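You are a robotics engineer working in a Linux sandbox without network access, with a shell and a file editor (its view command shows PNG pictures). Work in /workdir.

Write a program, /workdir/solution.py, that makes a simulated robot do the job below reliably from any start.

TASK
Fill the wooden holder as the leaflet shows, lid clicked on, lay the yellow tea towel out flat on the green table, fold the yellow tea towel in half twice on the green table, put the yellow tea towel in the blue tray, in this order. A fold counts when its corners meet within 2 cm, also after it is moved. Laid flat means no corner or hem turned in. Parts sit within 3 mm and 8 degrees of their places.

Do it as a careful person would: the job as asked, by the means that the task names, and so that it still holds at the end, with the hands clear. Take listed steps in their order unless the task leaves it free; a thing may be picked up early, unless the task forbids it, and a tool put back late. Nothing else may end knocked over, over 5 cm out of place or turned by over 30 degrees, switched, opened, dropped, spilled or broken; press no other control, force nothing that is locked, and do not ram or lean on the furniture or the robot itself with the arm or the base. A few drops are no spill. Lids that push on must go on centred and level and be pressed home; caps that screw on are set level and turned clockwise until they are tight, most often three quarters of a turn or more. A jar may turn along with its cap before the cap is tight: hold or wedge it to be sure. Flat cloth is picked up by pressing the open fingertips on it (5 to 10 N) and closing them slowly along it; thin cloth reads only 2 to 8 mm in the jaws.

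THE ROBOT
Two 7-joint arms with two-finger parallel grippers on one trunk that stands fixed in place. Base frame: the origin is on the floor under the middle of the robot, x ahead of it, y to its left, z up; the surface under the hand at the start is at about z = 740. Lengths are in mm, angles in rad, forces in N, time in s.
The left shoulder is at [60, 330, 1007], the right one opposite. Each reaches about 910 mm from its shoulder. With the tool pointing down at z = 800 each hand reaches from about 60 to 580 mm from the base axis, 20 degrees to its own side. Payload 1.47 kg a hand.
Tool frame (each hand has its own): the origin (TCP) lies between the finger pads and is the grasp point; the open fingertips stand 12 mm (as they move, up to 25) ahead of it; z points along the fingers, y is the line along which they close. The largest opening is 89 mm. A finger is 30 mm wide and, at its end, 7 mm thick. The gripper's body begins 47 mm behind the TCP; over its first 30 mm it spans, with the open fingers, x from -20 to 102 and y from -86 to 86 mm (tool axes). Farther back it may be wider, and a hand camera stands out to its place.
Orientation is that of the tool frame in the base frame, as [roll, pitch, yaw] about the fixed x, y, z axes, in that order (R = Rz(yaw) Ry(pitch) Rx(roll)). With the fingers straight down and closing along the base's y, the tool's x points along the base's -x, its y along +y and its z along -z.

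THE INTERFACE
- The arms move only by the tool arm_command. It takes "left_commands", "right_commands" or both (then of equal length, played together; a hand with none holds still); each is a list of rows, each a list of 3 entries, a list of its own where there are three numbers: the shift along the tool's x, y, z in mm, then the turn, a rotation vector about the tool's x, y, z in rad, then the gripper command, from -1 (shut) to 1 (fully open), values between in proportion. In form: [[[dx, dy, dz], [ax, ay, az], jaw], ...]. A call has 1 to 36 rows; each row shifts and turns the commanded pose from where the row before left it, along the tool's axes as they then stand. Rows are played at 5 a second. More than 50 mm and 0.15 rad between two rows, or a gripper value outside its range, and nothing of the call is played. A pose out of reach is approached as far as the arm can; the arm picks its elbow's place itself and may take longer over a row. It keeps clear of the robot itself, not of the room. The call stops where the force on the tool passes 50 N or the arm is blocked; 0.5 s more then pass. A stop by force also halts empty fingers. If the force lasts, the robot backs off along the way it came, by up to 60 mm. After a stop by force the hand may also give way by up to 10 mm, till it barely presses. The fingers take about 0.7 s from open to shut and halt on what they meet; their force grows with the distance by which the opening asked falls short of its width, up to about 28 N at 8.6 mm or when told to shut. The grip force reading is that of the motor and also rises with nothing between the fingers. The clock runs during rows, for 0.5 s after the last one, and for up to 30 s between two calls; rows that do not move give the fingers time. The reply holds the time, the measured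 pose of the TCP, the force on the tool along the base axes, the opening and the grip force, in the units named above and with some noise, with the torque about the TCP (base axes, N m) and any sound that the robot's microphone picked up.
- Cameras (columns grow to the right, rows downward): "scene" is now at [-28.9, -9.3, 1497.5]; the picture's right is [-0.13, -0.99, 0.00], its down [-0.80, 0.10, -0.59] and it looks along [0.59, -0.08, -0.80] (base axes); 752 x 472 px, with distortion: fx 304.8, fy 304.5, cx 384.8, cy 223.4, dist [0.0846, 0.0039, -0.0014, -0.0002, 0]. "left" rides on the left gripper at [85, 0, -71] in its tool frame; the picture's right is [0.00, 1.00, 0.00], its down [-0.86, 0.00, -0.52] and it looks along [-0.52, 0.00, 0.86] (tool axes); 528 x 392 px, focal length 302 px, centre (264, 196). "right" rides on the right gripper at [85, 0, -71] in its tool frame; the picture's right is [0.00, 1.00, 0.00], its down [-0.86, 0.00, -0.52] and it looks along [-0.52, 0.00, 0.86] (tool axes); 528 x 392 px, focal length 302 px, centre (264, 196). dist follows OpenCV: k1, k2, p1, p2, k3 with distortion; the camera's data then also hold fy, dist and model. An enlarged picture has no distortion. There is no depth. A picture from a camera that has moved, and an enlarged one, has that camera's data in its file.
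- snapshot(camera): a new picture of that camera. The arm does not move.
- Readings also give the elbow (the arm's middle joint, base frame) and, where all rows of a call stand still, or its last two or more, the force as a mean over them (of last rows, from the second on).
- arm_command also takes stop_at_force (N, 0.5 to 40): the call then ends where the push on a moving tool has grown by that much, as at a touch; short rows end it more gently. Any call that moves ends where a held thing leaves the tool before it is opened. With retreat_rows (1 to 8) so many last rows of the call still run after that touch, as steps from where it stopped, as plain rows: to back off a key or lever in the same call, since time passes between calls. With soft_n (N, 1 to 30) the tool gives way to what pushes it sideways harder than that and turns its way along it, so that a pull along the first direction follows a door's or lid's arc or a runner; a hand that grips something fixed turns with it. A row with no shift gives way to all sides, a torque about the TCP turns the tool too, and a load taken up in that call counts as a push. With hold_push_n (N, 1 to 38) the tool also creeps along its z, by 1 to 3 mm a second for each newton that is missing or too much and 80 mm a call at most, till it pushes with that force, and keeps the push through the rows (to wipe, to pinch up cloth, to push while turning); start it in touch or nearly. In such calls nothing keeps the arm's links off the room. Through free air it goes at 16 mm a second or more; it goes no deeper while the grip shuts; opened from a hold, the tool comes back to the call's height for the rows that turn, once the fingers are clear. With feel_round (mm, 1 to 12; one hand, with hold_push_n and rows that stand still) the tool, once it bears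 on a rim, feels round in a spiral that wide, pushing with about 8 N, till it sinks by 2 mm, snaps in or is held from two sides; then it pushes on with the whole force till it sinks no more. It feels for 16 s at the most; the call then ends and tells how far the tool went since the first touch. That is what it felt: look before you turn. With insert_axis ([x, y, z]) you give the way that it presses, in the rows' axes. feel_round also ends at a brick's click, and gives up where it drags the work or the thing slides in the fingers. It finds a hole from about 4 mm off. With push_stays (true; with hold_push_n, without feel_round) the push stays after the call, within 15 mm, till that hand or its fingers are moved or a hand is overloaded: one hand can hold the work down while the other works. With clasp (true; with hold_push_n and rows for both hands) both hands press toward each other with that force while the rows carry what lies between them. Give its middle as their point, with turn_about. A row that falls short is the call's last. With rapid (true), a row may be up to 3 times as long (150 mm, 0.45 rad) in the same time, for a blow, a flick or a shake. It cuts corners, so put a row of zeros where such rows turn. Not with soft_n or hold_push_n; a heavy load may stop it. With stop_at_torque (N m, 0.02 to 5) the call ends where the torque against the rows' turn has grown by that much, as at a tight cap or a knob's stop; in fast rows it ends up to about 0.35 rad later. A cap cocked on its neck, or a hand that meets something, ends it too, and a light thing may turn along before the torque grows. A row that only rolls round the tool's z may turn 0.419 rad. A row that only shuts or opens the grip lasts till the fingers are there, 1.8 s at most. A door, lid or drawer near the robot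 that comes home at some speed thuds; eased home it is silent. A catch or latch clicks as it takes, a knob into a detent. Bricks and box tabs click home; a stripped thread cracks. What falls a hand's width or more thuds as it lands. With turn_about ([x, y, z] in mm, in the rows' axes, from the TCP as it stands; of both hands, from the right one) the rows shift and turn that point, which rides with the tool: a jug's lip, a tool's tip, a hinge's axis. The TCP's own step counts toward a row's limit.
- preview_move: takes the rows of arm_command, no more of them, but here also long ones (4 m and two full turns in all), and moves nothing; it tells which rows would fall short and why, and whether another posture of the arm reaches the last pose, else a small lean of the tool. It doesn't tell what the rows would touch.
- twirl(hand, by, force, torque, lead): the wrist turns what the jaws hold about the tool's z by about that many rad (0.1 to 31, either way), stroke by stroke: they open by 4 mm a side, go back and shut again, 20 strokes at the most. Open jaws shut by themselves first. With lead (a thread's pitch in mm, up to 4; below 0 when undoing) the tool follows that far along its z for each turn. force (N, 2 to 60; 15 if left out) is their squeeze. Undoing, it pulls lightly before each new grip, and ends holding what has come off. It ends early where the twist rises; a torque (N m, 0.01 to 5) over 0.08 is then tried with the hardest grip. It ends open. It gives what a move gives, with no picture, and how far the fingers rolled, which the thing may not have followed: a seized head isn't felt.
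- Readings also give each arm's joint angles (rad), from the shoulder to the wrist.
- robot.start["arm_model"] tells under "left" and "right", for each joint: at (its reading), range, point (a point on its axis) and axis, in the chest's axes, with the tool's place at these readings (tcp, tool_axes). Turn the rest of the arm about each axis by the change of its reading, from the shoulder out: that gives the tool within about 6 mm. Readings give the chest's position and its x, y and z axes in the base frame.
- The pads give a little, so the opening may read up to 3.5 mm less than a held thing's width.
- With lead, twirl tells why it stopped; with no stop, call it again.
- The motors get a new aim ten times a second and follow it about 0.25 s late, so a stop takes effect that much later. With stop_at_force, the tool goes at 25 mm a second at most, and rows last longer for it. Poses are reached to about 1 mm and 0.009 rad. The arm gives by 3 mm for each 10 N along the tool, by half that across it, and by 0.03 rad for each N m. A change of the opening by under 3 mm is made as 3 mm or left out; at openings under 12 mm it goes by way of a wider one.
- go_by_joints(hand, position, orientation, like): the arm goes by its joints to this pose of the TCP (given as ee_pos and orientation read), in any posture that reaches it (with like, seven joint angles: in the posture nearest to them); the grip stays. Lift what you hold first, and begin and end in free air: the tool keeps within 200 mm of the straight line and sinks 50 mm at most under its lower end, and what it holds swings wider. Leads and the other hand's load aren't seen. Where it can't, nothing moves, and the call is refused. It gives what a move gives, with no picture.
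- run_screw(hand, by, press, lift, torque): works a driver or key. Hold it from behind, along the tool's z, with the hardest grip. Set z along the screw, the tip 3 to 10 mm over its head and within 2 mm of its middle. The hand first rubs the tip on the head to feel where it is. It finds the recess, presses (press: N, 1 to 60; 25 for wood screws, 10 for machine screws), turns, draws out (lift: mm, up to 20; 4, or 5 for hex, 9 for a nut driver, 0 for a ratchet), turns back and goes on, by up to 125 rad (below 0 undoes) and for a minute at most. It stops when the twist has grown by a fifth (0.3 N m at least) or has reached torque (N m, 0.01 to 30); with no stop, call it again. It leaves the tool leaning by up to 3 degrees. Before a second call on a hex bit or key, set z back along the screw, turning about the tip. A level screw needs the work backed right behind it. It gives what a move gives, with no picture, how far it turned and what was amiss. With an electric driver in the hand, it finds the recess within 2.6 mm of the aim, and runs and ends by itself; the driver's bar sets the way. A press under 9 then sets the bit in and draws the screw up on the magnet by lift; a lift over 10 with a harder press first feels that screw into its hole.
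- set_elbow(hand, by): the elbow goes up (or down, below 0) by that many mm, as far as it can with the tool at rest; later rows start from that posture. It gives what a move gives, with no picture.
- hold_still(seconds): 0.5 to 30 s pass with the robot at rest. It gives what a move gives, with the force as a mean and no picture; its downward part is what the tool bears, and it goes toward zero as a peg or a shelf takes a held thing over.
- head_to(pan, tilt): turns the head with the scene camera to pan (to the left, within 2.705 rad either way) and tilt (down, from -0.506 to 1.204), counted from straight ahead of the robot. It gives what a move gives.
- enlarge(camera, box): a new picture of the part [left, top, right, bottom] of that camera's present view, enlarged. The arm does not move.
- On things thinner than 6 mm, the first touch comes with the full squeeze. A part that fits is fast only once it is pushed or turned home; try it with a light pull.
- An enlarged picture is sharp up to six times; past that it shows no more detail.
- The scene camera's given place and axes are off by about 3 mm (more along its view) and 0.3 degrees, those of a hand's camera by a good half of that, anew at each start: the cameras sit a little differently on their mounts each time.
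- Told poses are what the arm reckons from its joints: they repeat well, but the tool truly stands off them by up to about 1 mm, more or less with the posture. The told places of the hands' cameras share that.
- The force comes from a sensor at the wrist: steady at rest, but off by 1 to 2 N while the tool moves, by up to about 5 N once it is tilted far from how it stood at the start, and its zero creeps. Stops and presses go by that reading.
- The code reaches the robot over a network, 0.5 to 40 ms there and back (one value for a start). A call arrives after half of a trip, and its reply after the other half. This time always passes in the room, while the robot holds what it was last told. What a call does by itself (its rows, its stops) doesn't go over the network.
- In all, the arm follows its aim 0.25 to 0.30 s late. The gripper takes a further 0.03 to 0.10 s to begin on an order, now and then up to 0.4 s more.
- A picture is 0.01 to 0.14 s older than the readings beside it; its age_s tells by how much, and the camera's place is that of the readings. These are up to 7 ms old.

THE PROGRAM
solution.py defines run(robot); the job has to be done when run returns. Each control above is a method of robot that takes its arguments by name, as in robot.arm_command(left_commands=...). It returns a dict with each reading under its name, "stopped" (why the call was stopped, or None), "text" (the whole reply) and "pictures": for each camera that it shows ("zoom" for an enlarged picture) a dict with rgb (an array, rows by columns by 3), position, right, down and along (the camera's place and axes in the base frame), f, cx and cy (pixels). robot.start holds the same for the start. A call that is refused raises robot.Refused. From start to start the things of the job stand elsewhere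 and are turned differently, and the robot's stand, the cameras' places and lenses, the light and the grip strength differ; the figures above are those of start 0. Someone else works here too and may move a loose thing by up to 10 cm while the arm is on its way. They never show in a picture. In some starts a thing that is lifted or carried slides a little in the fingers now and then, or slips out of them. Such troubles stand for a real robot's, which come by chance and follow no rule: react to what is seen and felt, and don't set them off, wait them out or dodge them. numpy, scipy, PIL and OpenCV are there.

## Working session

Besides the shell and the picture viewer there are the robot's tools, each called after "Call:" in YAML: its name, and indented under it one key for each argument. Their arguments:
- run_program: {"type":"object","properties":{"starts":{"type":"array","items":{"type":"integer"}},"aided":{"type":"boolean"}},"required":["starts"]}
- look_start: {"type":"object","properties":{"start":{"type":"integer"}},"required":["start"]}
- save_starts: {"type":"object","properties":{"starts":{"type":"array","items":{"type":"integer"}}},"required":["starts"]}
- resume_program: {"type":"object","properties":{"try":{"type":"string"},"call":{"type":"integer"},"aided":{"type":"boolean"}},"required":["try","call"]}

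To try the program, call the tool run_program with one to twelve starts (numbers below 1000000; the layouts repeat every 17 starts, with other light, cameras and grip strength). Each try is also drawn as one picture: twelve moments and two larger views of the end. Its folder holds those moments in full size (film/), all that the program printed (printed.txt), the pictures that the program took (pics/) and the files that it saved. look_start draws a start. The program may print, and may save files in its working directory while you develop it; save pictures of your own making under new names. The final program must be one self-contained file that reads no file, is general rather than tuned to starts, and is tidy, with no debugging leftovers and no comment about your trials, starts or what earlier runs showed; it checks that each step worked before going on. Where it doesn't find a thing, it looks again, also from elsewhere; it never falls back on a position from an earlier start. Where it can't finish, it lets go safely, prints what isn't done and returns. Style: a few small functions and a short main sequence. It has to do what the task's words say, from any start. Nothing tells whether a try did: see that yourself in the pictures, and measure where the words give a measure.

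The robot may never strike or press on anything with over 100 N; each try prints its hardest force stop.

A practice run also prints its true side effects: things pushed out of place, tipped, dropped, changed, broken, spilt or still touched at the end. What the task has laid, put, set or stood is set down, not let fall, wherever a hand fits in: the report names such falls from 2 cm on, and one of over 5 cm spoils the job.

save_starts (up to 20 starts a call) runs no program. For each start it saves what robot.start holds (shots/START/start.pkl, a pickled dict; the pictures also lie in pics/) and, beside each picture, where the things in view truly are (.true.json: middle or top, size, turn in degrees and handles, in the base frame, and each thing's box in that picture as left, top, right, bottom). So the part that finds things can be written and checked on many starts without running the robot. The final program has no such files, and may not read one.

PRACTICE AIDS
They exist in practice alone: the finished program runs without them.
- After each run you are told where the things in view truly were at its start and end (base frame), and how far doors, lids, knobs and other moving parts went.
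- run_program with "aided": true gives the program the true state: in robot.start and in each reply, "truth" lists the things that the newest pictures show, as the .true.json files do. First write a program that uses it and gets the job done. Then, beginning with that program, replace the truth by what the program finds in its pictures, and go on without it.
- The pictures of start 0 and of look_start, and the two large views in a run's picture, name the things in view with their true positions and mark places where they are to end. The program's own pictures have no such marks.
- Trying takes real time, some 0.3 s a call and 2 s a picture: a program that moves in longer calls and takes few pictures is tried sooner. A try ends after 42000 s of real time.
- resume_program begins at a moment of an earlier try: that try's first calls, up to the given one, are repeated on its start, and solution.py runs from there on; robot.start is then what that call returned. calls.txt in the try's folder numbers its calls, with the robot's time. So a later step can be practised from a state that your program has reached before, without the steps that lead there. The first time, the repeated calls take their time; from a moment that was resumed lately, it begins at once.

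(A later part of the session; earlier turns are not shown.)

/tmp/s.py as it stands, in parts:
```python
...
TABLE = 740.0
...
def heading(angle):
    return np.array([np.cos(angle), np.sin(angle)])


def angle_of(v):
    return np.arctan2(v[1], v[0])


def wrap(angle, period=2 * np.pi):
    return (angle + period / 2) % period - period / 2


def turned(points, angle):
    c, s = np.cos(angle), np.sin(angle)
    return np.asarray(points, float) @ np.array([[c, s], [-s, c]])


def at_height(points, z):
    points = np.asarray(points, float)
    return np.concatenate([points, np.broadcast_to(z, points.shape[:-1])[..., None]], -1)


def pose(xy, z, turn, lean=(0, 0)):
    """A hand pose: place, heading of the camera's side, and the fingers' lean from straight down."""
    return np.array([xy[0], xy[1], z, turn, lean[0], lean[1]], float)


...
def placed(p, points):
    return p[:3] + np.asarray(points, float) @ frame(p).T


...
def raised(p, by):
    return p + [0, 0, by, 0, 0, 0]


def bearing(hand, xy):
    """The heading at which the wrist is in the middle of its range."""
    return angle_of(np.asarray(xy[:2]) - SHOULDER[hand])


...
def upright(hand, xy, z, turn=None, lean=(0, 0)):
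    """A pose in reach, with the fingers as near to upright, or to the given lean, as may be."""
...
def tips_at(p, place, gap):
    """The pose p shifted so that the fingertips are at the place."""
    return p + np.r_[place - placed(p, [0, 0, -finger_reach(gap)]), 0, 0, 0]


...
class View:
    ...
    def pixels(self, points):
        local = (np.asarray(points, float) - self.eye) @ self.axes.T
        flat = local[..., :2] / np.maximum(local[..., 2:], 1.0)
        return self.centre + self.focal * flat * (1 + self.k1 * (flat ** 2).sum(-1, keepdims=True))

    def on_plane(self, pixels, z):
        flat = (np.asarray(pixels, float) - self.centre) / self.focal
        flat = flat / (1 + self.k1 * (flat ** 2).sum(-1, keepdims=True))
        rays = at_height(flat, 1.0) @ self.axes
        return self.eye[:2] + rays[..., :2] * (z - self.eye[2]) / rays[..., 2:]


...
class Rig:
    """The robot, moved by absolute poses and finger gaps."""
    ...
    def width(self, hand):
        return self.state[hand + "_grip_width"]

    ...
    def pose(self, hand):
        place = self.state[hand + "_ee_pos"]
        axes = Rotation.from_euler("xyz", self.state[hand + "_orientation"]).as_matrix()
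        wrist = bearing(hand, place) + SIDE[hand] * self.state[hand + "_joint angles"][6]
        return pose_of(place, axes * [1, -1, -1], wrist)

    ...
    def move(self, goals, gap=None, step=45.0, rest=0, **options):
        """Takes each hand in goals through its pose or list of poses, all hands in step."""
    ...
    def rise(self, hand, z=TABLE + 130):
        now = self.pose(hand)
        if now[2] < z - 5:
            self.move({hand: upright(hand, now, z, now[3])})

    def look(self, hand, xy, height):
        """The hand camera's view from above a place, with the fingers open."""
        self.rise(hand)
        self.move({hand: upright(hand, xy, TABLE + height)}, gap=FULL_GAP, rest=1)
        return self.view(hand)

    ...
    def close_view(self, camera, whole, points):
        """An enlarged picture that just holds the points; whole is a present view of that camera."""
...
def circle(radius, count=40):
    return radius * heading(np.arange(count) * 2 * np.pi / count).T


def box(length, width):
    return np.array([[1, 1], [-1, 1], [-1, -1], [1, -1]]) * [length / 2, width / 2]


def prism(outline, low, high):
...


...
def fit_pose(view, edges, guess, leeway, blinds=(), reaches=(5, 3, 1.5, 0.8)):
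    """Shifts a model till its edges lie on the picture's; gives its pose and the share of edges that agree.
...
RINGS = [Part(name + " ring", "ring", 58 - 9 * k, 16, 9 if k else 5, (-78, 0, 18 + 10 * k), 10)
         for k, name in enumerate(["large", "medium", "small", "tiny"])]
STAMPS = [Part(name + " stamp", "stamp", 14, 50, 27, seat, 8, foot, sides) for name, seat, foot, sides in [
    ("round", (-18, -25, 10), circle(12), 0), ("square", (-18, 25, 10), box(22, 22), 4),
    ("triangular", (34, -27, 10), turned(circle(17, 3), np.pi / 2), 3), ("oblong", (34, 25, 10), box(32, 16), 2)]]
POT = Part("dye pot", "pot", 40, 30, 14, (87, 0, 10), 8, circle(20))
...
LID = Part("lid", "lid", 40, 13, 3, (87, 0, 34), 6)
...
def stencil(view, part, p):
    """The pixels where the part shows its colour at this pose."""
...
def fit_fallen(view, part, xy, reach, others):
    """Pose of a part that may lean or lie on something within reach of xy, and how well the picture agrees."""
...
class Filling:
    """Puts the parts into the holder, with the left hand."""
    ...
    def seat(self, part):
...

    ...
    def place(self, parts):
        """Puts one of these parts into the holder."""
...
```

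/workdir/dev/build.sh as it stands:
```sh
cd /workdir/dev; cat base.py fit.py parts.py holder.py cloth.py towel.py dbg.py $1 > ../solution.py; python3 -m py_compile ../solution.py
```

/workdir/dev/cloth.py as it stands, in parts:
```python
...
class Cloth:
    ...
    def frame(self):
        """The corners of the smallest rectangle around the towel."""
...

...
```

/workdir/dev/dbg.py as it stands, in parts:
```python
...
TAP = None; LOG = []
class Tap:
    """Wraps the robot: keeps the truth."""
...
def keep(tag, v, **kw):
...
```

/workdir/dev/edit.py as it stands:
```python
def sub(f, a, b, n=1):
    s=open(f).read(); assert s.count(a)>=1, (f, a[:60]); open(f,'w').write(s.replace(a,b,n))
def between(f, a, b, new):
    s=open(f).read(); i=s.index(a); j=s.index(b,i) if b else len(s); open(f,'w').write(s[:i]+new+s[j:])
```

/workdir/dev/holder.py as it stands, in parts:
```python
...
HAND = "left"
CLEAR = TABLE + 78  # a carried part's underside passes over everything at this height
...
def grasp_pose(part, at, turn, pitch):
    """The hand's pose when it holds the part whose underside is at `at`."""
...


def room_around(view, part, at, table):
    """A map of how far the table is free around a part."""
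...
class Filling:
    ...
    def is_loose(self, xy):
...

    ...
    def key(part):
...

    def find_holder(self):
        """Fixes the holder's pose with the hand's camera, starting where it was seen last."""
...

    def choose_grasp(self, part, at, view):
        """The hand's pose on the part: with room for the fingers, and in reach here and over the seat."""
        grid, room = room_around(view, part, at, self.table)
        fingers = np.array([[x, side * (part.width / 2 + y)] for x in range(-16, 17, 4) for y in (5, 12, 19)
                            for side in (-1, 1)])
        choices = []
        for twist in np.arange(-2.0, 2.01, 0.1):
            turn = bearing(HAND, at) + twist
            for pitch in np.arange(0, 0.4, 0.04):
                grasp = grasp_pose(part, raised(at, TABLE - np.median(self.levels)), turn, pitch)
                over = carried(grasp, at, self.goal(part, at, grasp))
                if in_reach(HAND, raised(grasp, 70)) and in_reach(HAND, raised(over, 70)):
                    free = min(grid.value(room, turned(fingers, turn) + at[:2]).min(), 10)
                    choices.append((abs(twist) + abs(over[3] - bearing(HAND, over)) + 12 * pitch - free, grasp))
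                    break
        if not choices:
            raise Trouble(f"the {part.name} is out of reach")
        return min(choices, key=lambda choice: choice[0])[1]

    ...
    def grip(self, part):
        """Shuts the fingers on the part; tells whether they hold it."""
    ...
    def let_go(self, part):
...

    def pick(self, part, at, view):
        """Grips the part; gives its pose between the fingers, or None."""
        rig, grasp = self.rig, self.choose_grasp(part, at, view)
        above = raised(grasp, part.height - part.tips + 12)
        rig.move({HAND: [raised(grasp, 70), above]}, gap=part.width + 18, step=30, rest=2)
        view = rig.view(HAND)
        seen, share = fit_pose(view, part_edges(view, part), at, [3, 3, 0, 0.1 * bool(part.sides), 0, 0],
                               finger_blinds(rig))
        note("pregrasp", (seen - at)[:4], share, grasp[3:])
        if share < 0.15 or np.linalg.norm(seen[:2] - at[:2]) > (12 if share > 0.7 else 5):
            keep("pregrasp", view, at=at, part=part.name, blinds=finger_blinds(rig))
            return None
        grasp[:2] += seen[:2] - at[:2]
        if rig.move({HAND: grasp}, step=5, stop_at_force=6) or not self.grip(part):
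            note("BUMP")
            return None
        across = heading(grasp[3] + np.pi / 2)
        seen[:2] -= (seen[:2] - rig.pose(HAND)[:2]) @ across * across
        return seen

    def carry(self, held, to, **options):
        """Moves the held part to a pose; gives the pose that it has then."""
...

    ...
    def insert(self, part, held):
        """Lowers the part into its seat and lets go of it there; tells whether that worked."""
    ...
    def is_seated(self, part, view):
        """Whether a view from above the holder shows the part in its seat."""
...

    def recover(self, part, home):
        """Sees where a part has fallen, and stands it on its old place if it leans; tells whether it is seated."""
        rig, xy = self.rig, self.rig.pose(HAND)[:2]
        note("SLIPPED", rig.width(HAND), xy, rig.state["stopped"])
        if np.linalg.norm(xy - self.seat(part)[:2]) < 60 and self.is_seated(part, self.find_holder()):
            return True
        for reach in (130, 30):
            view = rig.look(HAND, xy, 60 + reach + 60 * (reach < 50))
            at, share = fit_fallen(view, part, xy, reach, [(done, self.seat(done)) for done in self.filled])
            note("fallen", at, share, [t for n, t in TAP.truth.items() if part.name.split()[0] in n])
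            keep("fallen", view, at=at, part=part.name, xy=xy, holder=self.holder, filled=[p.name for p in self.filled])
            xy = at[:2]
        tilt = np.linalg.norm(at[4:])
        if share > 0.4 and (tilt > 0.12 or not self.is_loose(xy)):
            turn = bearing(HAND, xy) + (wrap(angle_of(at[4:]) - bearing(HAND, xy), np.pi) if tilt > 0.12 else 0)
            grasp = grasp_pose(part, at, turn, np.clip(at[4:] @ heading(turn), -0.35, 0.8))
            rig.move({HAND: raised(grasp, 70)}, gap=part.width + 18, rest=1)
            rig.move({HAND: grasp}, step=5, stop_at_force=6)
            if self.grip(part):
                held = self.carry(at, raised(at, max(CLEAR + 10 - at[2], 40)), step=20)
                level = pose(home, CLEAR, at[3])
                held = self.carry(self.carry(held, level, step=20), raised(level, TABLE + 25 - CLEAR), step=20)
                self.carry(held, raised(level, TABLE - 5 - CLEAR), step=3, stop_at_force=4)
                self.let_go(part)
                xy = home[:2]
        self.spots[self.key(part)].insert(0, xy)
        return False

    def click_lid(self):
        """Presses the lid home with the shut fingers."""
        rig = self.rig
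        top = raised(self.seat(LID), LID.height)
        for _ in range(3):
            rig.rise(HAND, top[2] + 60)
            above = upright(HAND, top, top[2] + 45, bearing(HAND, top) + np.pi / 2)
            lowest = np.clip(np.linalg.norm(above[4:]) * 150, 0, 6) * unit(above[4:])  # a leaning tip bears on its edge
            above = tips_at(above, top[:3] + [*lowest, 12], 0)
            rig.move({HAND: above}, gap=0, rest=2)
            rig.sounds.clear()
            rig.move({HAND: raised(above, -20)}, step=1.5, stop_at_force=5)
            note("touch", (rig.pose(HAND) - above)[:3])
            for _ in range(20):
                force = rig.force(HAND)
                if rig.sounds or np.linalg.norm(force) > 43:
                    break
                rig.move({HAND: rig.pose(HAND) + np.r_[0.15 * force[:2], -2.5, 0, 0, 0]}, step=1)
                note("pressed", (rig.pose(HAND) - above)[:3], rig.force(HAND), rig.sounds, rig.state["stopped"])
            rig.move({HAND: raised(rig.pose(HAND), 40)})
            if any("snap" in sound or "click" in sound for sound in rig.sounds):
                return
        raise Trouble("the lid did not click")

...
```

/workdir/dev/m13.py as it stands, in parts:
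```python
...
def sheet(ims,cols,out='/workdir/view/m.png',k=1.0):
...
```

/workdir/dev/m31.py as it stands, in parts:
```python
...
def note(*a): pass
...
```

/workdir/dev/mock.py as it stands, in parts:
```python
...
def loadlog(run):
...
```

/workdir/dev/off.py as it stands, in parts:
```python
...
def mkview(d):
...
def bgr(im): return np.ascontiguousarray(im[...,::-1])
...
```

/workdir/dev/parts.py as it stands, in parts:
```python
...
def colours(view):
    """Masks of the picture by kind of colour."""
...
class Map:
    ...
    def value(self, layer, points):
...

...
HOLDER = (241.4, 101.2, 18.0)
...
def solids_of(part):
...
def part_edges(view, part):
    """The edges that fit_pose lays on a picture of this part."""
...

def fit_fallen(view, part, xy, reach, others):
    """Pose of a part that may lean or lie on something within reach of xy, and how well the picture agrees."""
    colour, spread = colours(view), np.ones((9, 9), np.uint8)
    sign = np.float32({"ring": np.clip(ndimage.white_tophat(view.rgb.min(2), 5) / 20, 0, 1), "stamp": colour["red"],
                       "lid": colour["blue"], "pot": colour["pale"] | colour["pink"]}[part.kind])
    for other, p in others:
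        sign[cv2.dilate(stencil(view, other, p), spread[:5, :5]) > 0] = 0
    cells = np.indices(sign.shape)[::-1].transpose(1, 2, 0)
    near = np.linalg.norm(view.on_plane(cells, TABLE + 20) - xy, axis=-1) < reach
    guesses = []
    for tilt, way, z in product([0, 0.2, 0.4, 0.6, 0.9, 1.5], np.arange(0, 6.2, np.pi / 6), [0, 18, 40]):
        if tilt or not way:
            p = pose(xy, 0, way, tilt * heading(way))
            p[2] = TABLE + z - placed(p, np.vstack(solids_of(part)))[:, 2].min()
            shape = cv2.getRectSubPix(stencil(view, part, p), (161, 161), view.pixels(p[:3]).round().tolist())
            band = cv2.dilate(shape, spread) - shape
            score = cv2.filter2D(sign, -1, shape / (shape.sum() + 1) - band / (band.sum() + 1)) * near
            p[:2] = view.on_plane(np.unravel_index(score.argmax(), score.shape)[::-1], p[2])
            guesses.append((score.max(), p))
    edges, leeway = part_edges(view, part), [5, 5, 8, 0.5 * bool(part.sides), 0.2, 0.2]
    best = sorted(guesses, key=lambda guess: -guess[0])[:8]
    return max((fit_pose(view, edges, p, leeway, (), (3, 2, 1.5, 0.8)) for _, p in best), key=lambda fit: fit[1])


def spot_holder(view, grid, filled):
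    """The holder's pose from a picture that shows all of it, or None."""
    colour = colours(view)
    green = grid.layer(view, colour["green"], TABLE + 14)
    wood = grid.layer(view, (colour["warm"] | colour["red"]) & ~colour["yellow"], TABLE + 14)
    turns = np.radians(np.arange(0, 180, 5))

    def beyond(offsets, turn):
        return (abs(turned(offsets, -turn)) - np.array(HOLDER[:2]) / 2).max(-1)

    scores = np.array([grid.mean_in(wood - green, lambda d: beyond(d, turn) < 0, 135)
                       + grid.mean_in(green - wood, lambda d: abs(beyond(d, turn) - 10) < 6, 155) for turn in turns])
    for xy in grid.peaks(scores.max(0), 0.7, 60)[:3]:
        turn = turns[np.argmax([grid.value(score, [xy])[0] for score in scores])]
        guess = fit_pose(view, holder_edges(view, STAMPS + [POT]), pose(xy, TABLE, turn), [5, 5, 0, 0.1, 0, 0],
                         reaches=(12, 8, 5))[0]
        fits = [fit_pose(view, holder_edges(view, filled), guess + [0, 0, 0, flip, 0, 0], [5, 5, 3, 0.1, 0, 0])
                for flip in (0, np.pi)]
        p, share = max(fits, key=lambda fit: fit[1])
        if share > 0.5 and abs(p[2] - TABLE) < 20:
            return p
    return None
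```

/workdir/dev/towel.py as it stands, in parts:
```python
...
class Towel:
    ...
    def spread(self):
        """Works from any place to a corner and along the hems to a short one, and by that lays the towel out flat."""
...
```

```bash
cd /workdir/dev; cat > m32.py <<'E'
from m13 import *
import re
# fallen parts: refit and compare with the truth
ims=[]; ALL={p.name:p for p in RINGS+STAMPS+[POT,LID]}
for f in sorted(glob.glob('/workdir/runs/*/notes.txt')):
    txt=open(f).read(); run=f.split('/')[-2]
    if 'fallen' not in txt or (sys.argv[1:] and not any(a in run for a in sys.argv[1:])): continue
    tr={int(m[1]):eval(m[2]) for m in re.finditer(r"\[(\d+) \d+s\] fallen .*?'centre': (\[.*?\])",txt)}
    for k,d in enumerate([d for d in loadlog(run) if d['tag']=='fallen']):
        if 'holder' not in d or d['n'] not in tr: continue
        v=mkview(d); part=ALL[d['part']]; H=d['holder']
        others=[(ALL[n],pose(placed(H,ALL[n].seat),H[2]+ALL[n].seat[2],H[3])) for n in d['filled']]
        t0=time.time(); p,share=fit_fallen(v,part,d['xy'] if k%2==0 else np.array(tr[d['n']][:2]),130 if k%2==0 else 30,others)
        print(run,d['n'],part.name,'miss',(placed(p,[0,0,part.height/2])-tr[d['n']]).round(),p[4:],round(share,2),round(time.time()-t0,1))
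        im=bgr(v.rgb); im[stencil(v,part,p)>0]//=np.uint8([9,9,1]); c=v.pixels(np.array(tr[d['n']],float)).astype(int)
        im=np.pad(im,((200,200),(200,200),(0,0)))[c[1]+120:c[1]+280,c[0]+120:c[0]+280]
        ims.append(cv2.resize(im,None,fx=1.5,fy=1.5))
sheet(ims,6)
E
python3 m32.py
```

```text
009_start2 74 tiny ring miss [-3. -4.  7.] [-0.76 -0.23] 0.56 2.2
009_start2 76 tiny ring miss [-0. -3.  0.] [-0.05 -0.05] 0.81 2.3
009_start9 249 dye pot miss [0. 0. 3.] [-0.23 -0.1 ] 0.65 2.2
009_start9 251 dye pot miss [ 1.  1. -2.] [-0.    0.01] 0.87 2.2
010_start6 38 medium ring miss [1. 1. 1.] [-0. -0.] 0.55 2.0
010_start6 40 medium ring miss [ 1.  1. -0.] [-0.01 -0.  ] 0.71 2.0
010_start6 197 lid miss [-1.  1. -4.] [ 0.04 -0.01] 0.82 2.0
010_start6 199 lid miss [ 0.  1. -3.] [-0.1   0.02] 0.98 2.0
010_start6 211 lid miss [-1.  2. -3.] [-0.19  0.02] 1.0 1.9
010_start6 213 lid miss [-1.  1. -4.] [-0.14  0.  ] 0.94 2.0
010_start7 19 large ring miss [-2.  1. -2.] [-0.01  0.  ] 0.63 2.0
010_start7 21 large ring miss [-2.  1. -2.] [-0.02 -0.  ] 0.87 2.0
026_start17 55 small ring miss [ 2. -0.  6.] [-0.02 -0.01] 0.5 2.1
026_start17 57 small ring miss [ 2. -0.  3.] [-0.02 -0.  ] 0.5 1.9
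026_start21 55 small ring miss [-2. -2.  3.] [-0.02 -0.01] 0.5 1.9
026_start21 57 small ring miss [-2. -3.  2.] [-0.02 -0.01] 0.52 1.9
026_start22 19 large ring miss [ 3. -1.  6.] [-0.01 -0.01] 0.5 2.0
026_start22 21 large ring miss [ 2. -1.  5.] [-0.02 -0.  ] 0.51 2.1
026_start33 74 tiny ring miss [-4. -2. -2.] [ 0.08 -0.06] 0.5 1.9
026_start33 76 tiny ring miss [-4.  0.  8.] [-0.83  0.28] 0.6 1.9
029_start41 38 medium ring miss [-2. -2.  0.] [ 0.07 -0.  ] 0.7 2.0
029_start41 40 medium ring miss [-3. -2. -2.] [-0.02  0.02] 0.88 2.0
029_start46 73 tiny ring miss [3. 3. 5.] [-0.02 -0.01] 0.5 2.3
029_start46 75 tiny ring miss [2. 1. 2.] [-0.03  0.01] 0.5 1.9
033_start55 74 tiny ring miss [1. 0. 2.] [ 0.05 -0.  ] 0.48 2.0
033_start55 76 tiny ring miss [-1. -0.  2.] [-0.06 -0.01] 0.52 2.0
033_start59 220 dye pot miss [-4. -3. -7.] [-0.05  0.02] 0.79 2.3
033_start59 222 dye pot miss [-1. -3. -2.] [-0.05  0.01] 0.89 2.4
033_start62 186 oblong stamp miss [-2.  1. -3.] [-0. -0.] 1.0 2.0
033_start62 188 oblong stamp miss [-1.  1. -1.] [-0. -0.] 1.0 1.9
034_start69 84 tiny ring miss [ 3. -1.  5.] [0.07 0.01] 0.51 1.9
034_start69 86 tiny ring miss [ 2. -1.  3.] [-0.02 -0.01] 0.5 1.9
034_start69 194 dye pot miss [-1. -1. -6.] [ 0.02 -0.02] 0.72 2.1
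034_start69 196 dye pot miss [-1. -1. -5.] [0.01 0.02] 0.67 2.0
034_start71 41 medium ring miss [ 54.  33. -14.] [ 0.01 -0.02] 0.6 1.9
034_start71 43 medium ring miss [-0.  2. -1.] [0.6  0.04] 0.49 1.9
034_start78 73 tiny ring miss [2. 1. 2.] [-0.   -0.04] 0.54 2.0
034_start78 75 tiny ring miss [2. 2. 2.] [-0.02  0.01] 0.5 1.9
034_start80 20 large ring miss [-1.  1. -1.] [ 0.01 -0.04] 0.62 2.0
034_start80 22 large ring miss [-1.  1. -2.] [-0.03 -0.04] 0.81 2.0
```

```bash
cd /workdir/dev; python3 - <<'E'
from edit import *
f='parts.py'
sub(f,'''    for other, p in others:
        sign[cv2.dilate(stencil(view, other, p), spread[:5, :5]) > 0] = 0
''','''    for other, p in others:
        sign[cv2.dilate(stencil(view, other, p), spread[:7, :7]) > 0] = 0
''')
sub(f,'''    best = sorted(guesses, key=lambda guess: -guess[0])[:8]
    return max((fit_pose(view, edges, p, leeway, (), (3, 2, 1.5, 0.8)) for _, p in best), key=lambda fit: fit[1])''',
'''    best = sorted(guesses, key=lambda guess: -guess[0])[:12]
    fits = [fit_pose(view, edges, p, leeway, (), (3, 2, 1.5, 0.8)) for _, p in best]
    if 0: print(*[(round(s,2), p[:3].round(), p[4:].round(1), round(f[1],2), sign[stencil(view, part, f[0]) > 0].mean().round(2)) for (s,p),f in zip(best,fits)], sep='\\n')
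    return max(fits, key=lambda fit: fit[1] * sign[stencil(view, part, fit[0]) > 0].mean())''')
E
sed -i 's/    if 0: print/    if 1: print/' parts.py; python3 m32.py 034_start71; sed -i 's/    if 1: print/    if 0: print/' parts.py;  python3 m32.py | cut -c1-100
```

```text
(np.float32(0.33), array([607., 461., 745.]), array([-0.2, -0.1]), np.float64(0.6), np.float32(0.49))
(np.float32(0.33), array([609., 466., 745.]), array([-0.1,  0.2]), np.float64(0.56), np.float32(0.5))
(np.float32(0.33), array([607., 464., 745.]), array([-0.2,  0.1]), np.float64(0.56), np.float32(0.5))
(np.float32(0.31), array([607., 463., 745.]), array([-0.2,  0. ]), np.float64(0.56), np.float32(0.5))
(np.float32(0.31), array([604., 459., 754.]), array([-0.5, -0.3]), np.float64(0.4), np.float32(0.3))
(np.float32(0.31), array([606., 465., 750.]), array([-0.3,  0.2]), np.float64(0.56), np.float32(0.5))
(np.float32(0.3), array([611., 466., 745.]), array([0. , 0.2]), np.float64(0.39), np.float32(0.25))
(np.float32(0.29), array([605., 460., 750.]), array([-0.3, -0.2]), np.float64(0.52), np.float32(0.51))
(np.float32(0.29), array([605., 462., 750.]), array([-0.4,  0. ]), np.float64(0.48), np.float32(0.33))
(np.float32(0.29), array([614., 467., 763.]), array([0. , 0.2]), np.float64(0.55), np.float32(0.07))
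(np.float32(0.29), array([613., 463., 758.]), array([0., 0.]), np.float64(0.48), np.float32(0.09))
(np.float32(0.29), array([616., 467., 763.]), array([0.1, 0.2]), np.float64(0.54), np.float32(0.05))
034_start71 41 medium ring miss [ 54.  33. -14.] [ 0.01 -0.02] 0.6 2.3
(np.float32(0.32), array([558., 429., 754.]), array([0.6, 0. ]), np.float64(0.48), np.float32(0.49))
(np.float32(0.29), array([572., 416., 759.]), array([0.9, 0. ]), np.float64(0.28), np.float32(0.29))
(np.float32(0.26), array([562., 433., 768.]), array([0.4, 0. ]), np.float64(0.44), np.float32(0.53))
(np.float32(0.24), array([579., 440., 790.]), array([0.4, 0. ]), np.float64(0.3), np.float32(0.44))
(np.float32(0.22), array([548., 430., 750.]), array([0.4, 0. ]), np.float64(0.41), np.float32(0.56))
(np.float32(0.22), array([571., 433., 772.]), array([0.6, 0. ]), np.float64(0.49), np.float32(0.49))
(np.float32(0.22), array([583., 432., 777.]), array([0.9, 0. ]), np.float64(0.26), np.float32(0.39))
(np.float32(0.22), array([570., 445., 759.]), array([0.8, 0.4]), np.float64(0.22), np.float32(0.45))
(np.float32(0.21), array([589., 437., 794.]), array([0.6, 0. ]), np.float64(0.28), np.float32(0.42))
(np.float32(0.2), array([568., 451., 772.]), array([0.5, 0.3]), np.float64(0.39), np.float32(0.45))
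(np.float32(0.19), array([596., 433., 799.]), array([0.9, 0. ]), np.float64(0.24), np.float32(0.33))
(np.float32(0.19), array([553., 448., 754.]), array([0.5, 0.3]), np.float64(0.49), np.float32(0.5))
034_start71 43 medium ring miss [-1.  2. -2.] [0.6  0.04] 0.49 2.4
009_start2 74 tiny ring miss [ 3. -2.  6.] [0.1  0.04] 0.68 2.3
009_start2 76 tiny ring miss [ 1. -3.  1.] [-0.02  0.05] 0.86 2.2
009_start9 249 dye pot miss [-0.  1.  2.] [-0.26  0.  ] 0.67 2.3
009_start9 251 dye pot miss [ 1.  1. -2.] [-0.    0.01] 0.87 2.3
010_start6 38 medium ring miss [1. 1. 1.] [-0. -0.] 0.55 2.0
010_start6 40 medium ring miss [ 1.  1. -0.] [ 0.   -0.01] 0.74 2.0
010_start6 197 lid miss [-4.  2. -5.] [ 0.36 -0.08] 0.82 2.1
010_start6 199 lid miss [ 0.  1. -3.] [-0.1   0.02] 0.98 2.2
010_start6 211 lid miss [-1.  2. -3.] [-0.19  0.02] 1.0 2.2
010_start6 213 lid miss [-1.  1. -4.] [-0.14  0.  ] 0.94 2.1
010_start7 19 large ring miss [-2.  1. -2.] [-0.01  0.  ] 0.65 2.2
010_start7 21 large ring miss [-2.  1. -2.] [-0.01 -0.  ] 0.87 2.1
026_start17 55 small ring miss [ 2. -0.  6.] [-0.02 -0.  ] 0.5 2.1
026_start17 57 small ring miss [ 2. -0.  3.] [-0.02 -0.  ] 0.5 2.1
026_start21 55 small ring miss [-2. -2.  4.] [-0.02 -0.01] 0.5 2.2
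026_start21 57 small ring miss [-1. -2.  2.] [ 0.1 -0. ] 0.54 2.5
026_start22 19 large ring miss [ 3. -1.  6.] [-0.01 -0.01] 0.5 2.4
026_start22 21 large ring miss [ 2. -1.  5.] [-0.02 -0.  ] 0.51 2.4
026_start33 74 tiny ring miss [ 6. -1.  8.] [0.03 0.01] 0.5 2.3
026_start33 76 tiny ring miss [ 2. -1.  5.] [0.12 0.04] 0.61 2.2
029_start41 38 medium ring miss [-2. -2.  0.] [0.06 0.02] 0.72 2.1
029_start41 40 medium ring miss [-3. -3. -1.] [ 0.01 -0.01] 0.88 2.2
029_start46 73 tiny ring miss [3. 3. 5.] [-0.02 -0.01] 0.5 2.1
029_start46 75 tiny ring miss [2. 1. 2.] [-0.03  0.01] 0.5 1.9
033_start55 74 tiny ring miss [-6. -2.  6.] [-0.95 -0.26] 0.49 2.1
033_start55 76 tiny ring miss [-1. -0.  2.] [-0.06 -0.01] 0.52 2.2
033_start59 220 dye pot miss [-4. -3. -7.] [-0.05  0.02] 0.79 2.3
033_start59 222 dye pot miss [-1. -3. -2.] [-0.05  0.01] 0.89 2.4
033_start62 186 oblong stamp miss [-2.  1. -3.] [-0. -0.] 1.0 2.3
033_start62 188 oblong stamp miss [-1.  1. -1.] [-0. -0.] 1.0 2.2
034_start69 84 tiny ring miss [ 3. -1.  5.] [0.08 0.01] 0.52 2.1
034_start69 86 tiny ring miss [ 2. -1.  3.] [-0.02 -0.01] 0.5 2.0
034_start69 194 dye pot miss [-1. -1. -6.] [ 0.02 -0.02] 0.72 2.2
034_start69 196 dye pot miss [-1. -1. -5.] [0.01 0.01] 0.67 2.2
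034_start71 41 medium ring miss [ 54.  33. -14.] [ 0.01 -0.02] 0.6 2.2
034_start71 43 medium ring miss [-1.  2. -2.] [0.6  0.04] 0.49 2.1
034_start78 73 tiny ring miss [2. 1. 2.] [-0.   -0.04] 0.54 2.4
034_start78 75 tiny ring miss [2. 1. 2.] [ 0.02 -0.06] 0.57 2.2
034_start80 20 large ring miss [-1.  1. -1.] [ 0.01 -0.04] 0.62 2.4
034_start80 22 large ring miss [-1.  1. -2.] [-0.03 -0.04] 0.81 2.3
```

```bash
cd /workdir/dev; python3 - <<'E'
from edit import *
f='parts.py'
between(f,'def fit_fallen(','def spot_holder','''def fit_fallen(view, part, xy, reach, holder, others):
    """Pose of a part that may lean or lie on the holder within reach of xy, and how well the picture agrees."""
    colour, spread = colours(view), np.ones((9, 9), np.uint8)
    sign = np.float32({"ring": np.clip(ndimage.white_tophat(view.rgb.min(2), 5) / 20, 0, 1), "stamp": colour["red"],
                       "lid": colour["blue"], "pot": colour["pale"] | colour["pink"]}[part.kind])
    for other, p in others:
        sign[cv2.dilate(stencil(view, other, p), spread[:7, :7]) > 0] = 0
    cells = np.indices(sign.shape)[::-1].transpose(1, 2, 0)
    near = np.linalg.norm(view.on_plane(cells, TABLE + 20) - xy, axis=-1) < reach
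    board, guesses = holder[:2] + turned(box(*HOLDER[:2]), holder[3]), []
    for tilt, way, z in product([0, 0.2, 0.4, 0.6, 0.9, 1.5], np.arange(0, 6.2, np.pi / 6), [0, 18, 40]):
        if tilt or not way:
            p = pose(xy, 0, way, tilt * heading(way))
            points = np.vstack(solids_of(part)) @ frame(p).T
            foot = points[points[:, 2] < points[:, 2].min() + 1].mean(0)
            p[2] = TABLE + z - foot[2]
            on_board = np.zeros(sign.shape, np.uint8)
            cv2.fillConvexPoly(on_board, np.int32(view.pixels(at_height(board - foot[:2], p[2]))), 1)
            shape = cv2.getRectSubPix(stencil(view, part, p), (161, 161), view.pixels(p[:3]).round().tolist())
            band = cv2.dilate(shape, spread) - shape
            score = cv2.filter2D(sign, -1, shape / (shape.sum() + 1) - band / (band.sum() + 1))
            score *= near & (on_board == (z > 0))
            p[:2] = view.on_plane(np.unravel_index(score.argmax(), score.shape)[::-1], p[2])
            guesses.append((score.max(), p))
    edges, leeway = part_edges(view, part), [5, 5, 8, 0.5 * bool(part.sides), 0.2, 0.2]
    best = sorted(guesses, key=lambda guess: -guess[0])[:10]
    fits = [fit_pose(view, edges, p, leeway, (), (3, 2, 1.5, 0.8)) for _, p in best]
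    return max(fits, key=lambda fit: fit[1] * sign[stencil(view, part, fit[0]) > 0].sum() / (stencil(view, part, fit[0]).sum() + 1))


''')
f='holder.py'
between(f,'    def recover(self, part, home):','    def click_lid','''    def find_fallen(self, part, xy):
        """The pose of a part that has fallen near xy, and how well the pictures agree."""
        rig, others = self.rig, [(done, self.seat(done)) for done in self.filled]
        for reach, height in [(130, 190), (30, 150)]:
            view = rig.look(HAND, xy, height)
            at, share = fit_fallen(view, part, xy, reach, self.holder, others)
            note("fallen", at, share, [t for n, t in TAP.truth.items() if part.name.split()[0] in n])
            keep("fallen", view, at=at, part=part.name, xy=xy, holder=self.holder, filled=[p.name for p in self.filled])
            xy = at[:2]
        close = rig.close_view(HAND, view, prism(box(90, 90) + xy, at[2], at[2] + part.height))
        keep("fallen close", close, at=at, part=part.name)
        return fit_pose(close, part_edges(close, part), at, [4, 4, 6, 0.2 * bool(part.sides), 0.2, 0.2])

    def stand_up(self, part, at, home):
        """Takes a part that leans or lies on the holder back to its old place; tells whether the fingers got it."""
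        rig, turn = self.rig, bearing(HAND, at)
        if np.linalg.norm(at[4:]) > 0.15:
            turn += wrap(angle_of(at[4:]) - turn, np.pi)
        grasp = grasp_pose(part, at, turn, np.clip(at[4:] @ heading(turn), -0.35, 0.8))
        rig.move({HAND: raised(grasp, 70)}, gap=part.width + 18, rest=1)
        rig.move({HAND: grasp}, step=5, stop_at_force=6)
        if not self.grip(part):
            return False
        held = self.carry(at, raised(at, max(CLEAR + 10 - at[2], 40)), step=20)
        level = pose(home, CLEAR, at[3])
        held = self.carry(self.carry(held, level, step=20), raised(level, TABLE + 25 - CLEAR), step=20)
        self.carry(held, raised(level, TABLE - 5 - CLEAR), step=3, stop_at_force=4)
        self.let_go(part)
        return True

    def recover(self, part, home):
        """Sees where a part has fallen, and stands it up if need be; tells whether it has fallen into its seat."""
        xy = self.rig.pose(HAND)[:2]
        note("SLIPPED", self.rig.width(HAND), xy, self.rig.state["stopped"])
        for _ in range(4):
            if np.linalg.norm(xy - self.seat(part)[:2]) < 60 and self.is_seated(part, self.find_holder()):
                return True
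            at, share = self.find_fallen(part, xy)
            note("   fallen close", at, share)
            if share < 0.3:
                continue
            xy = at[:2]
            if np.linalg.norm(at[4:]) < 0.2 and self.is_loose(xy):
                break
            if self.stand_up(part, at, home):
                xy = home[:2]
                break
        self.spots[self.key(part)].insert(0, xy)
        return False

''')
sub(f,'''    def pick(self, part, at, view):
        """Grips the part; gives its pose between the fingers, or None."""
        rig, grasp = self.rig, self.choose_grasp(part, at, view)
''','''    def draw_clear(self, part, at, grid, room):
        """Slides a part that is hemmed in to where there is room, with the shut fingers in it or on it."""
        rig, (low, high) = self.rig, self.table
        way = max(circle(1, 16), key=lambda way: grid.value(room, at[:2] + np.outer([25, 45, 65], way)).sum())
        top = tips_at(upright(HAND, at, TABLE + 70), at_height(at[:2], TABLE + part.height + 8), 0)
        rig.rise(HAND)
        rig.move({HAND: [raised(top, 60), top]}, gap=0, step=15, rest=1)
        rig.move({HAND: raised(top, -part.height - 4)}, step=3, stop_at_force=4)
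        shift = np.clip(at[:2] + 45 * way, low + 40, high - 40) - at[:2]
        rig.move({HAND: rig.pose(HAND) + np.r_[shift, 0, 0, 0, 0]}, step=8, hold_push_n=4)
        rig.move({HAND: raised(rig.pose(HAND), 50)}, step=15)

    def pick(self, part, at, view):
        """Grips the part; gives its pose between the fingers, or None."""
        rig, (grid, room) = self.rig, room_around(view, part, at, self.table)
        grasp = self.choose_grasp(part, at, grid, room)
''')
sub(f,'''        if rig.move({HAND: grasp}, step=5, stop_at_force=6) or not self.grip(part):
            note("BUMP")
            return None
''','''        if rig.move({HAND: grasp}, step=5, stop_at_force=6):
            note("BUMP")
            if part.kind != "stamp":
                self.draw_clear(part, seen, grid, room)
            return None
        if not self.grip(part):
            return None
''')
sub(f,'''    def choose_grasp(self, part, at, view):
        """The hand's pose on the part: with room for the fingers, and in reach here and over the seat."""
        grid, room = room_around(view, part, at, self.table)
''','''    def choose_grasp(self, part, at, grid, room):
        """The hand's pose on the part: with room for the fingers, and in reach here and over the seat."""
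''')
sub('m32.py',"else 30,others)","else 30,H,others)")
E
python3 m32.py | cut -c1-100 | awk 'NR%2==1 || /71/'; grep -c BUMP ../runs/0[23]*/notes.txt | grep -v ":0"
```

```text
009_start2 74 tiny ring miss [ 2. -2.  4.] [0.03 0.03] 0.57 2.2
009_start9 249 dye pot miss [-0.  1.  3.] [-0.26 -0.  ] 0.66 2.2
010_start6 38 medium ring miss [1. 1. 1.] [-0. -0.] 0.55 2.1
010_start6 40 medium ring miss [ 1.  1. -0.] [-0.01 -0.  ] 0.71 2.0
010_start6 197 lid miss [-4.  2. -6.] [ 0.36 -0.09] 0.81 2.0
010_start6 211 lid miss [-0.  2. -3.] [-0.15  0.02] 1.0 1.9
010_start7 19 large ring miss [-2.  1. -2.] [-0.01  0.  ] 0.62 2.1
026_start17 55 small ring miss [ 2. -0.  6.] [-0.02 -0.  ] 0.5 1.9
026_start21 55 small ring miss [-2. -2.  3.] [-0.02 -0.01] 0.5 1.9
026_start22 19 large ring miss [ 3. -1.  6.] [0.03 0.  ] 0.57 2.0
026_start33 74 tiny ring miss [ 0. -2.  2.] [0.08 0.  ] 0.5 1.9
029_start41 38 medium ring miss [-2. -2.  0.] [ 0.07 -0.  ] 0.71 2.1
029_start46 73 tiny ring miss [3. 3. 5.] [-0.02 -0.01] 0.5 2.1
033_start55 74 tiny ring miss [1. 0. 5.] [-0.03 -0.01] 0.5 2.3
033_start59 220 dye pot miss [-4. -3. -7.] [-0.05  0.02] 0.8 2.3
033_start62 186 oblong stamp miss [-2.  1. -3.] [-0. -0.] 1.0 2.0
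034_start69 84 tiny ring miss [ 3. -1.  6.] [-0.03 -0.02] 0.5 2.0
034_start69 194 dye pot miss [-1. -1. -6.] [ 0.02 -0.01] 0.68 2.2
034_start71 41 medium ring miss [ 17. 109.  11.] [-0.07 -1.36] 0.31 2.2
034_start71 43 medium ring miss [-2.  2. -3.] [0.6  0.04] 0.5 2.1
034_start78 73 tiny ring miss [2. 1. 2.] [-0.   -0.04] 0.54 2.1
034_start80 20 large ring miss [-1.  1. -1.] [ 0.01 -0.04] 0.62 2.1
../runs/034_start80/notes.txt:7
```

```bash
cd /workdir/dev; cat > /tmp/t3.py <<'E'
import sys; sys.path.insert(0,'/workdir/dev')
from m13 import *
ims=[]
for d in [d for d in loadlog('034_start71') if d['tag']=='fallen']:
    v=mkview(d); sign=np.clip(ndimage.white_tophat(v.rgb.min(2), 5) / 20, 0, 1)
    im=np.uint8(np.dstack([sign*255]*3)); p=pose((556,429),753,0,(0.58,0)); s=stencil(v,RINGS[1],p)
    print(sign[s>0].mean(), sign[(cv2.dilate(s,np.ones((9,9),np.uint8))-s)>0].mean())
    b=bgr(v.rgb); ims+=[cv2.resize(x[40:280,100:420],None,fx=2,fy=2,interpolation=cv2.INTER_CUBIC) for x in (b,im)]
sheet(ims,2)
E
python3 /tmp/t3.py
```

```text
0.489021164021164 0.1328446909667195
0.538051948051948 0.1352988047808765
```

View /workdir/view/m.png

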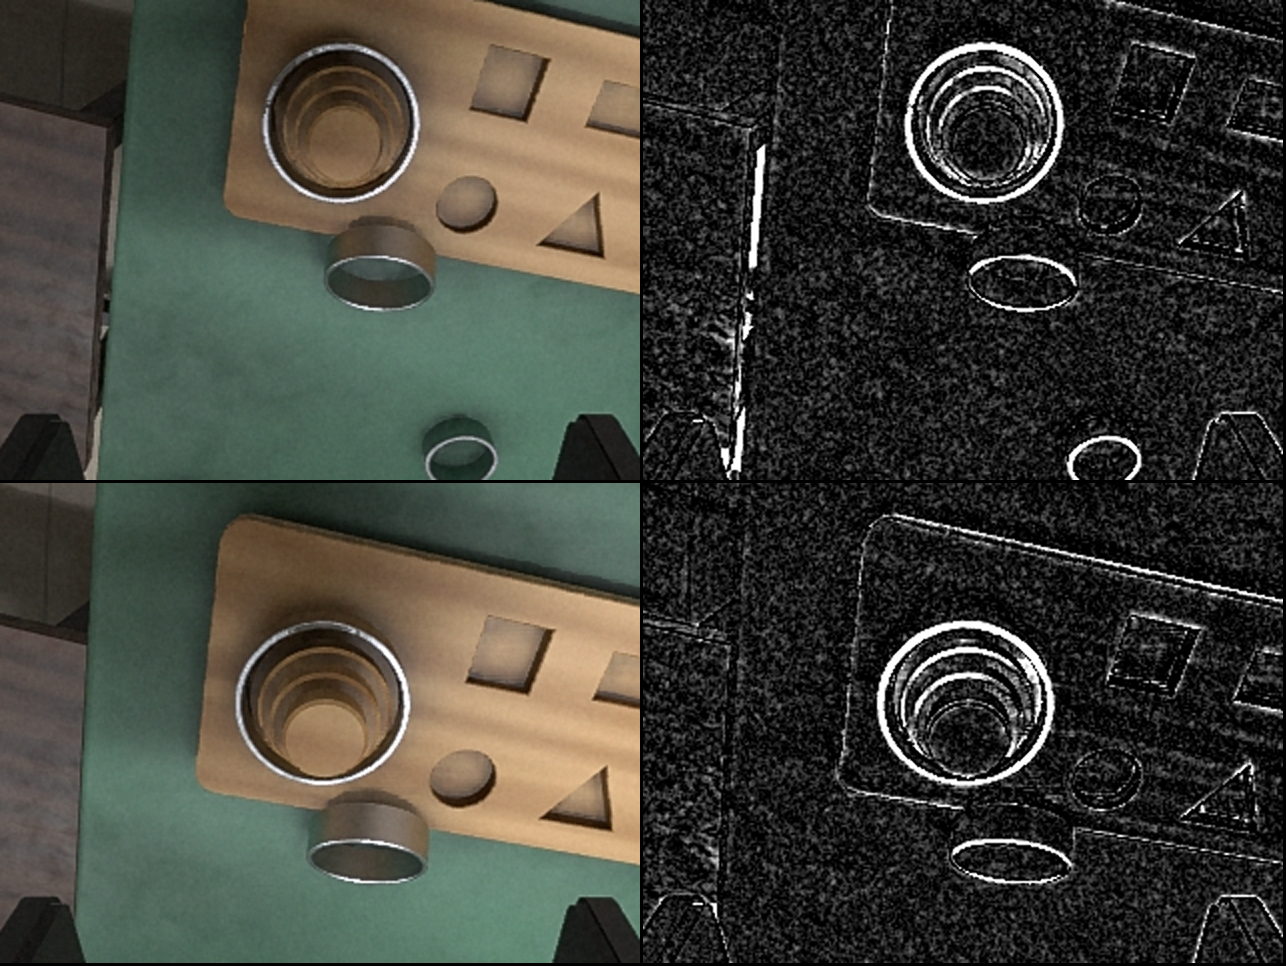

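```bash
cd /workdir/dev; python3 - <<'E'
from edit import *
f='parts.py'
between(f,'def fit_fallen(','def spot_holder','''def fit_fallen(view, part, xy, reach, holder, others):
    """Pose of a part that may lean or lie on the holder within reach of xy, and how well the picture agrees."""
    colour, spread = colours(view), np.ones((9, 9), np.uint8)
    ridge = np.clip(ndimage.white_tophat(view.rgb.min(2), 5) / 20, 0, 1) * (1 - 0.5 * colour["warm"])
    sign = np.float32({"ring": ridge, "stamp": colour["red"], "lid": colour["blue"],
                       "pot": colour["pale"] | colour["pink"]}[part.kind])
    for other, p in others:
        sign[cv2.dilate(stencil(view, other, p), spread[:7, :7]) > 0] = 0
    cells = np.indices(sign.shape)[::-1].transpose(1, 2, 0)
    near = np.linalg.norm(view.on_plane(cells, TABLE + 20) - xy, axis=-1) < reach
    board = holder[:2] + turned(box(*HOLDER[:2]), holder[3])

    def best_place(tilt, way, z, around):
        p = pose(around, 0, way, tilt * heading(way))
        points = np.vstack(solids_of(part)) @ frame(p).T
        foot = points[points[:, 2] < points[:, 2].min() + 1].mean(0)
        p[2] = TABLE + z - foot[2]
        on_board = np.zeros(sign.shape, np.uint8)
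        cv2.fillConvexPoly(on_board, np.int32(view.pixels(at_height(board - foot[:2], p[2]))), 1)
        shape = cv2.getRectSubPix(stencil(view, part, p), (161, 161), view.pixels(p[:3]).round().tolist())
        band = cv2.dilate(shape, spread) - shape
        score = cv2.filter2D(sign, -1, shape / (shape.sum() + 1) - band / (band.sum() + 1)) * (near & (on_board == (z > 0)))
        p[:2] = view.on_plane(np.unravel_index(score.argmax(), score.shape)[::-1], p[2])
        return score.max(), p

    def merit(fit):
        shape = stencil(view, part, fit[0])
        return fit[1] * (sign * shape).sum() / (shape.sum() + 1)

    lies = product([0, 0.2, 0.4, 0.6, 0.9, 1.5], np.arange(0, 6.2, np.pi / 6), [0, 18, 40])
    guesses = [best_place(*lie, best_place(*lie, xy)[1]) for lie in lies if lie[0] or not lie[1]]
    edges, leeway = part_edges(view, part), [5, 5, 8, 0.5 * bool(part.sides), 0.2, 0.2]
    best = sorted(guesses, key=lambda guess: -guess[0])[:12]
    return max((fit_pose(view, edges, p, leeway, (), (3, 2, 1.5, 0.8)) for _, p in best), key=merit)


''')
E
python3 m32.py | cut -c1-100 | awk 'NR%2==1 || /start71/'
```

```text
009_start2 74 tiny ring miss [-3. -4.  7.] [-0.76 -0.23] 0.56 3.7
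009_start9 249 dye pot miss [ 1.  1. -2.] [-0.01  0.01] 0.83 4.0
010_start6 38 medium ring miss [1. 1. 1.] [0.03 0.01] 0.61 4.1
010_start6 197 lid miss [-4.  2. -6.] [ 0.36 -0.07] 0.82 3.9
010_start6 211 lid miss [-0.  2. -3.] [-0.17  0.05] 1.0 3.6
010_start7 19 large ring miss [-2.  1. -2.] [-0.01  0.  ] 0.63 4.1
026_start17 55 small ring miss [ 2. -0.  6.] [-0.02 -0.  ] 0.5 3.7
026_start21 55 small ring miss [-2. -2.  3.] [-0.02 -0.01] 0.5 3.8
026_start22 19 large ring miss [ 3. -1.  6.] [-0.01 -0.01] 0.5 4.0
026_start33 74 tiny ring miss [ 5. -1. 10.] [-0.06  0.02] 0.5 3.7
029_start41 38 medium ring miss [-3. -2. -1.] [0.01 0.03] 0.68 3.7
029_start46 73 tiny ring miss [3. 3. 5.] [-0.02 -0.01] 0.5 3.6
033_start55 74 tiny ring miss [ 0. -0.  3.] [ 0.05 -0.01] 0.5 4.0
033_start59 220 dye pot miss [-4. -3. -7.] [-0.05  0.02] 0.75 4.1
033_start62 186 oblong stamp miss [-2.  1. -3.] [-0. -0.] 1.0 4.1
034_start69 84 tiny ring miss [ 3. -1.  6.] [-0.03 -0.02] 0.5 3.8
034_start69 194 dye pot miss [-1. -1. -6.] [ 0.02 -0.01] 0.68 4.2
034_start71 41 medium ring miss [-1.  2. -2.] [0.54 0.02] 0.48 3.9
034_start71 43 medium ring miss [-2.  1. -3.] [0.54 0.02] 0.44 3.7
034_start78 73 tiny ring miss [2. 0. 4.] [-0.02  0.03] 0.5 3.7
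034_start80 20 large ring miss [-0.  1.  0.] [-0.01 -0.01] 0.53 3.9
```

```bash
cd /workdir/dev; python3 - <<'E'
from edit import *
sub('parts.py',"return fit[1] * (sign * shape).sum() / (shape.sum() + 1)","return fit[1] * (sign * shape).sum() / (shape.sum() + 1) * (1 - 0.2 * np.linalg.norm(fit[0][4:]))")
E
head -8 ../runs/034_start71/notes.txt | cut -c1-200; grep "inspect medium" ../runs/034_start71/notes.txt;  head -5 ../runs/034_start80/notes.txt | cut -c1-200
cat > e17.py <<'E'
def run(robot):
    robot = Tap(robot); rig = Rig(robot)
    first = rig.pose('left')[1] > 400
    front = 275. if first else 325.
    f = Filling(rig, (np.array([front, -590.]), np.array([front + 680, 590.])))
    f.holder = pose((615.5, 386), 739.5, 4.75) if first else pose((622, 407), 739.5, 4.72)
    f.levels = [739.5]; f.filled = RINGS[:int(first)]; part = RINGS[int(first)]; f.spots = {part.name: []}
    note(f.recover(part, pose((450, 400), 739.5, 0)))
    f.place([part])
    note('placed', f.is_seated(part, f.find_holder()))
E
sh build.sh e17.py
```

```text
[7 12s] holder [627.31 380.78 738.38   4.76   0.     0.  ] [615.86 386.67 739.68   4.75   0.     0.  ]
[10 15s] inspect large ring [536.28 180.81 740.     0.  ] 0.81
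[12 17s] pregrasp [-0.15 -1.3   0.    0.  ] 0.57 [-0.3  0.   0. ]
[19 26s]    free fit [-1.78  1.21 -1.04  0.   -1.21  0.71] 0.72
[19 26s] compare part [-0.55  1.33  0.    0.   -0.35  0.73] 0.7 holder [-0.54 -1.65  0.16  0.11] 0.74
[23 32s] down [-0.87 -0.21] [-0.34  0.3   0.28] [ 0.5 -0.3  0.2] 58.1 stopped in row 11 (left hand): the force on the tool changed
[28 36s] inspect medium ring [454.14 450.19 739.33   0.  ] 0.99
[30 38s] pregrasp [ 0.32 -0.93  0.    0.  ] 0.81 [0.3 0.  0. ]
[28 36s] inspect medium ring [454.14 450.19 739.33   0.  ] 0.99
[7 12s] holder [620.24 411.78 727.08   4.68   0.     0.  ] [620.85 408.13 737.71   4.67   0.     0.  ]
[10 14s] inspect large ring [600.68 166.31 738.13   0.  ] 0.78
[12 16s] pregrasp [0.33 0.16 0.   0.  ] 0.53 [-0.29  0.    0.  ]
[17 24s] SLIPPED 47.9 [609.7 291.6] stopped in row 7 (left hand): the held thing left the tool; the commanded pose is now the measured one
[20 25s] fallen [608.55 257.23 739.01   0.     0.01  -0.04] 0.62 [{'name': 'large pastry ring', 'centre': [609.0, 257.0, 748.0], 'size': [58.0, 58.0, 16.0], 'yaw': -28.0, 'tilt': 0, 'foot_top_z': [740
```

```bash
cd /workdir/dev; sed -i 's/pose((622, 407), 739.5, 4.72)/pose((620.85, 408.1), 737.7, 4.67)/' e17.py; sh build.sh e17.py
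```

```text
(no output)
```

Call:
resume_program:
  try: "034_start71"
  call: 35
  aided: true

```text
start 71: the program crashed; ended at 153 s after 63 calls; force stops 0; side effects: none; picture: runs/035_start71/film.png
truly, at the start (base frame, mm): wooden holder middle [616.0, 383.0, 769.0], turned -87.0 degrees; large pastry ring middle [535.0, 178.0, 748.0], turned 67.0 degrees; medium pastry ring middle [455.0, 448.0, 748.0], turned 98.0 degrees; small pastry ring middle [446.0, 348.0, 748.0], turned -110.0 degrees; tiny pastry ring middle [418.0, 45.0, 748.0], turned -39.0 degrees; round cake stamp middle [366.0, 176.0, 765.0], turned 137.0 degrees; square cake stamp middle [359.0, 238.0, 765.0], turned -94.0 degrees; triangular cake stamp middle [361.0, 501.0, 765.0], turned 8.0 degrees; oblong cake stamp middle [356.0, 353.0, 765.0], turned 80.0 degrees; dye pot middle [342.0, 431.0, 755.0], turned -58.0 degrees; dye pot lid middle [287.0, 270.0, 746.0], turned -104.0 degrees; yellow tea towel middle [490.0, -31.0, 759.0], its own corners [[401.0, -83.0, 741.0], [493.0, -152.0, 749.0], [631.0, 34.0, 741.0], [475.0, 99.0, 741.0]], 27% lying open; green table top [615.0, -50.0, 740.0], turned -90.0 degrees; tray top [488.0, -502.0, 744.0], turned -84.0 degrees
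truly, at the end (base frame, mm): wooden holder middle [616.0, 383.0, 769.0], turned -88.0 degrees; large pastry ring middle [613.0, 462.0, 766.0], turned 98.0 degrees; medium pastry ring middle [551.0, 438.0, 760.0], turned 65.0 degrees; small pastry ring middle [446.0, 348.0, 748.0], turned -110.0 degrees; tiny pastry ring middle [418.0, 45.0, 748.0], turned -39.0 degrees; round cake stamp middle [366.0, 176.0, 765.0], turned 137.0 degrees; square cake stamp middle [359.0, 238.0, 765.0], turned -94.0 degrees; triangular cake stamp middle [361.0, 501.0, 765.0], turned 8.0 degrees; oblong cake stamp middle [356.0, 353.0, 765.0], turned 80.0 degrees; dye pot middle [342.0, 431.0, 755.0], turned -58.0 degrees; dye pot lid middle [287.0, 270.0, 746.0], turned -104.0 degrees; yellow tea towel middle [490.0, -31.0, 759.0], its own corners [[401.0, -83.0, 741.0], [493.0, -152.0, 749.0], [631.0, 34.0, 741.0], [475.0, 99.0, 741.0]], 27% lying open; green table top [615.0, -50.0, 740.0], turned -90.0 degrees; tray top [488.0, -502.0, 744.0], turned -84.0 degrees; blue tray middle [488.0, -502.0, 752.0], turned -84.0 degrees
Traceback (most recent call last):
  File "solution.py", line 1761, in run
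    f.place([part])
    ~~~~~~~^^^^^^^^
  File "solution.py", line 987, in place
    part, at, view = self.find(parts)
                     ~~~~~~~~~^^^^^^^
  File "solution.py", line 740, in find
    raise Trouble(f"the {parts[0].name} is nowhere to be seen")
<run_path>.Trouble: the medium ring is nowhere to be seen
```

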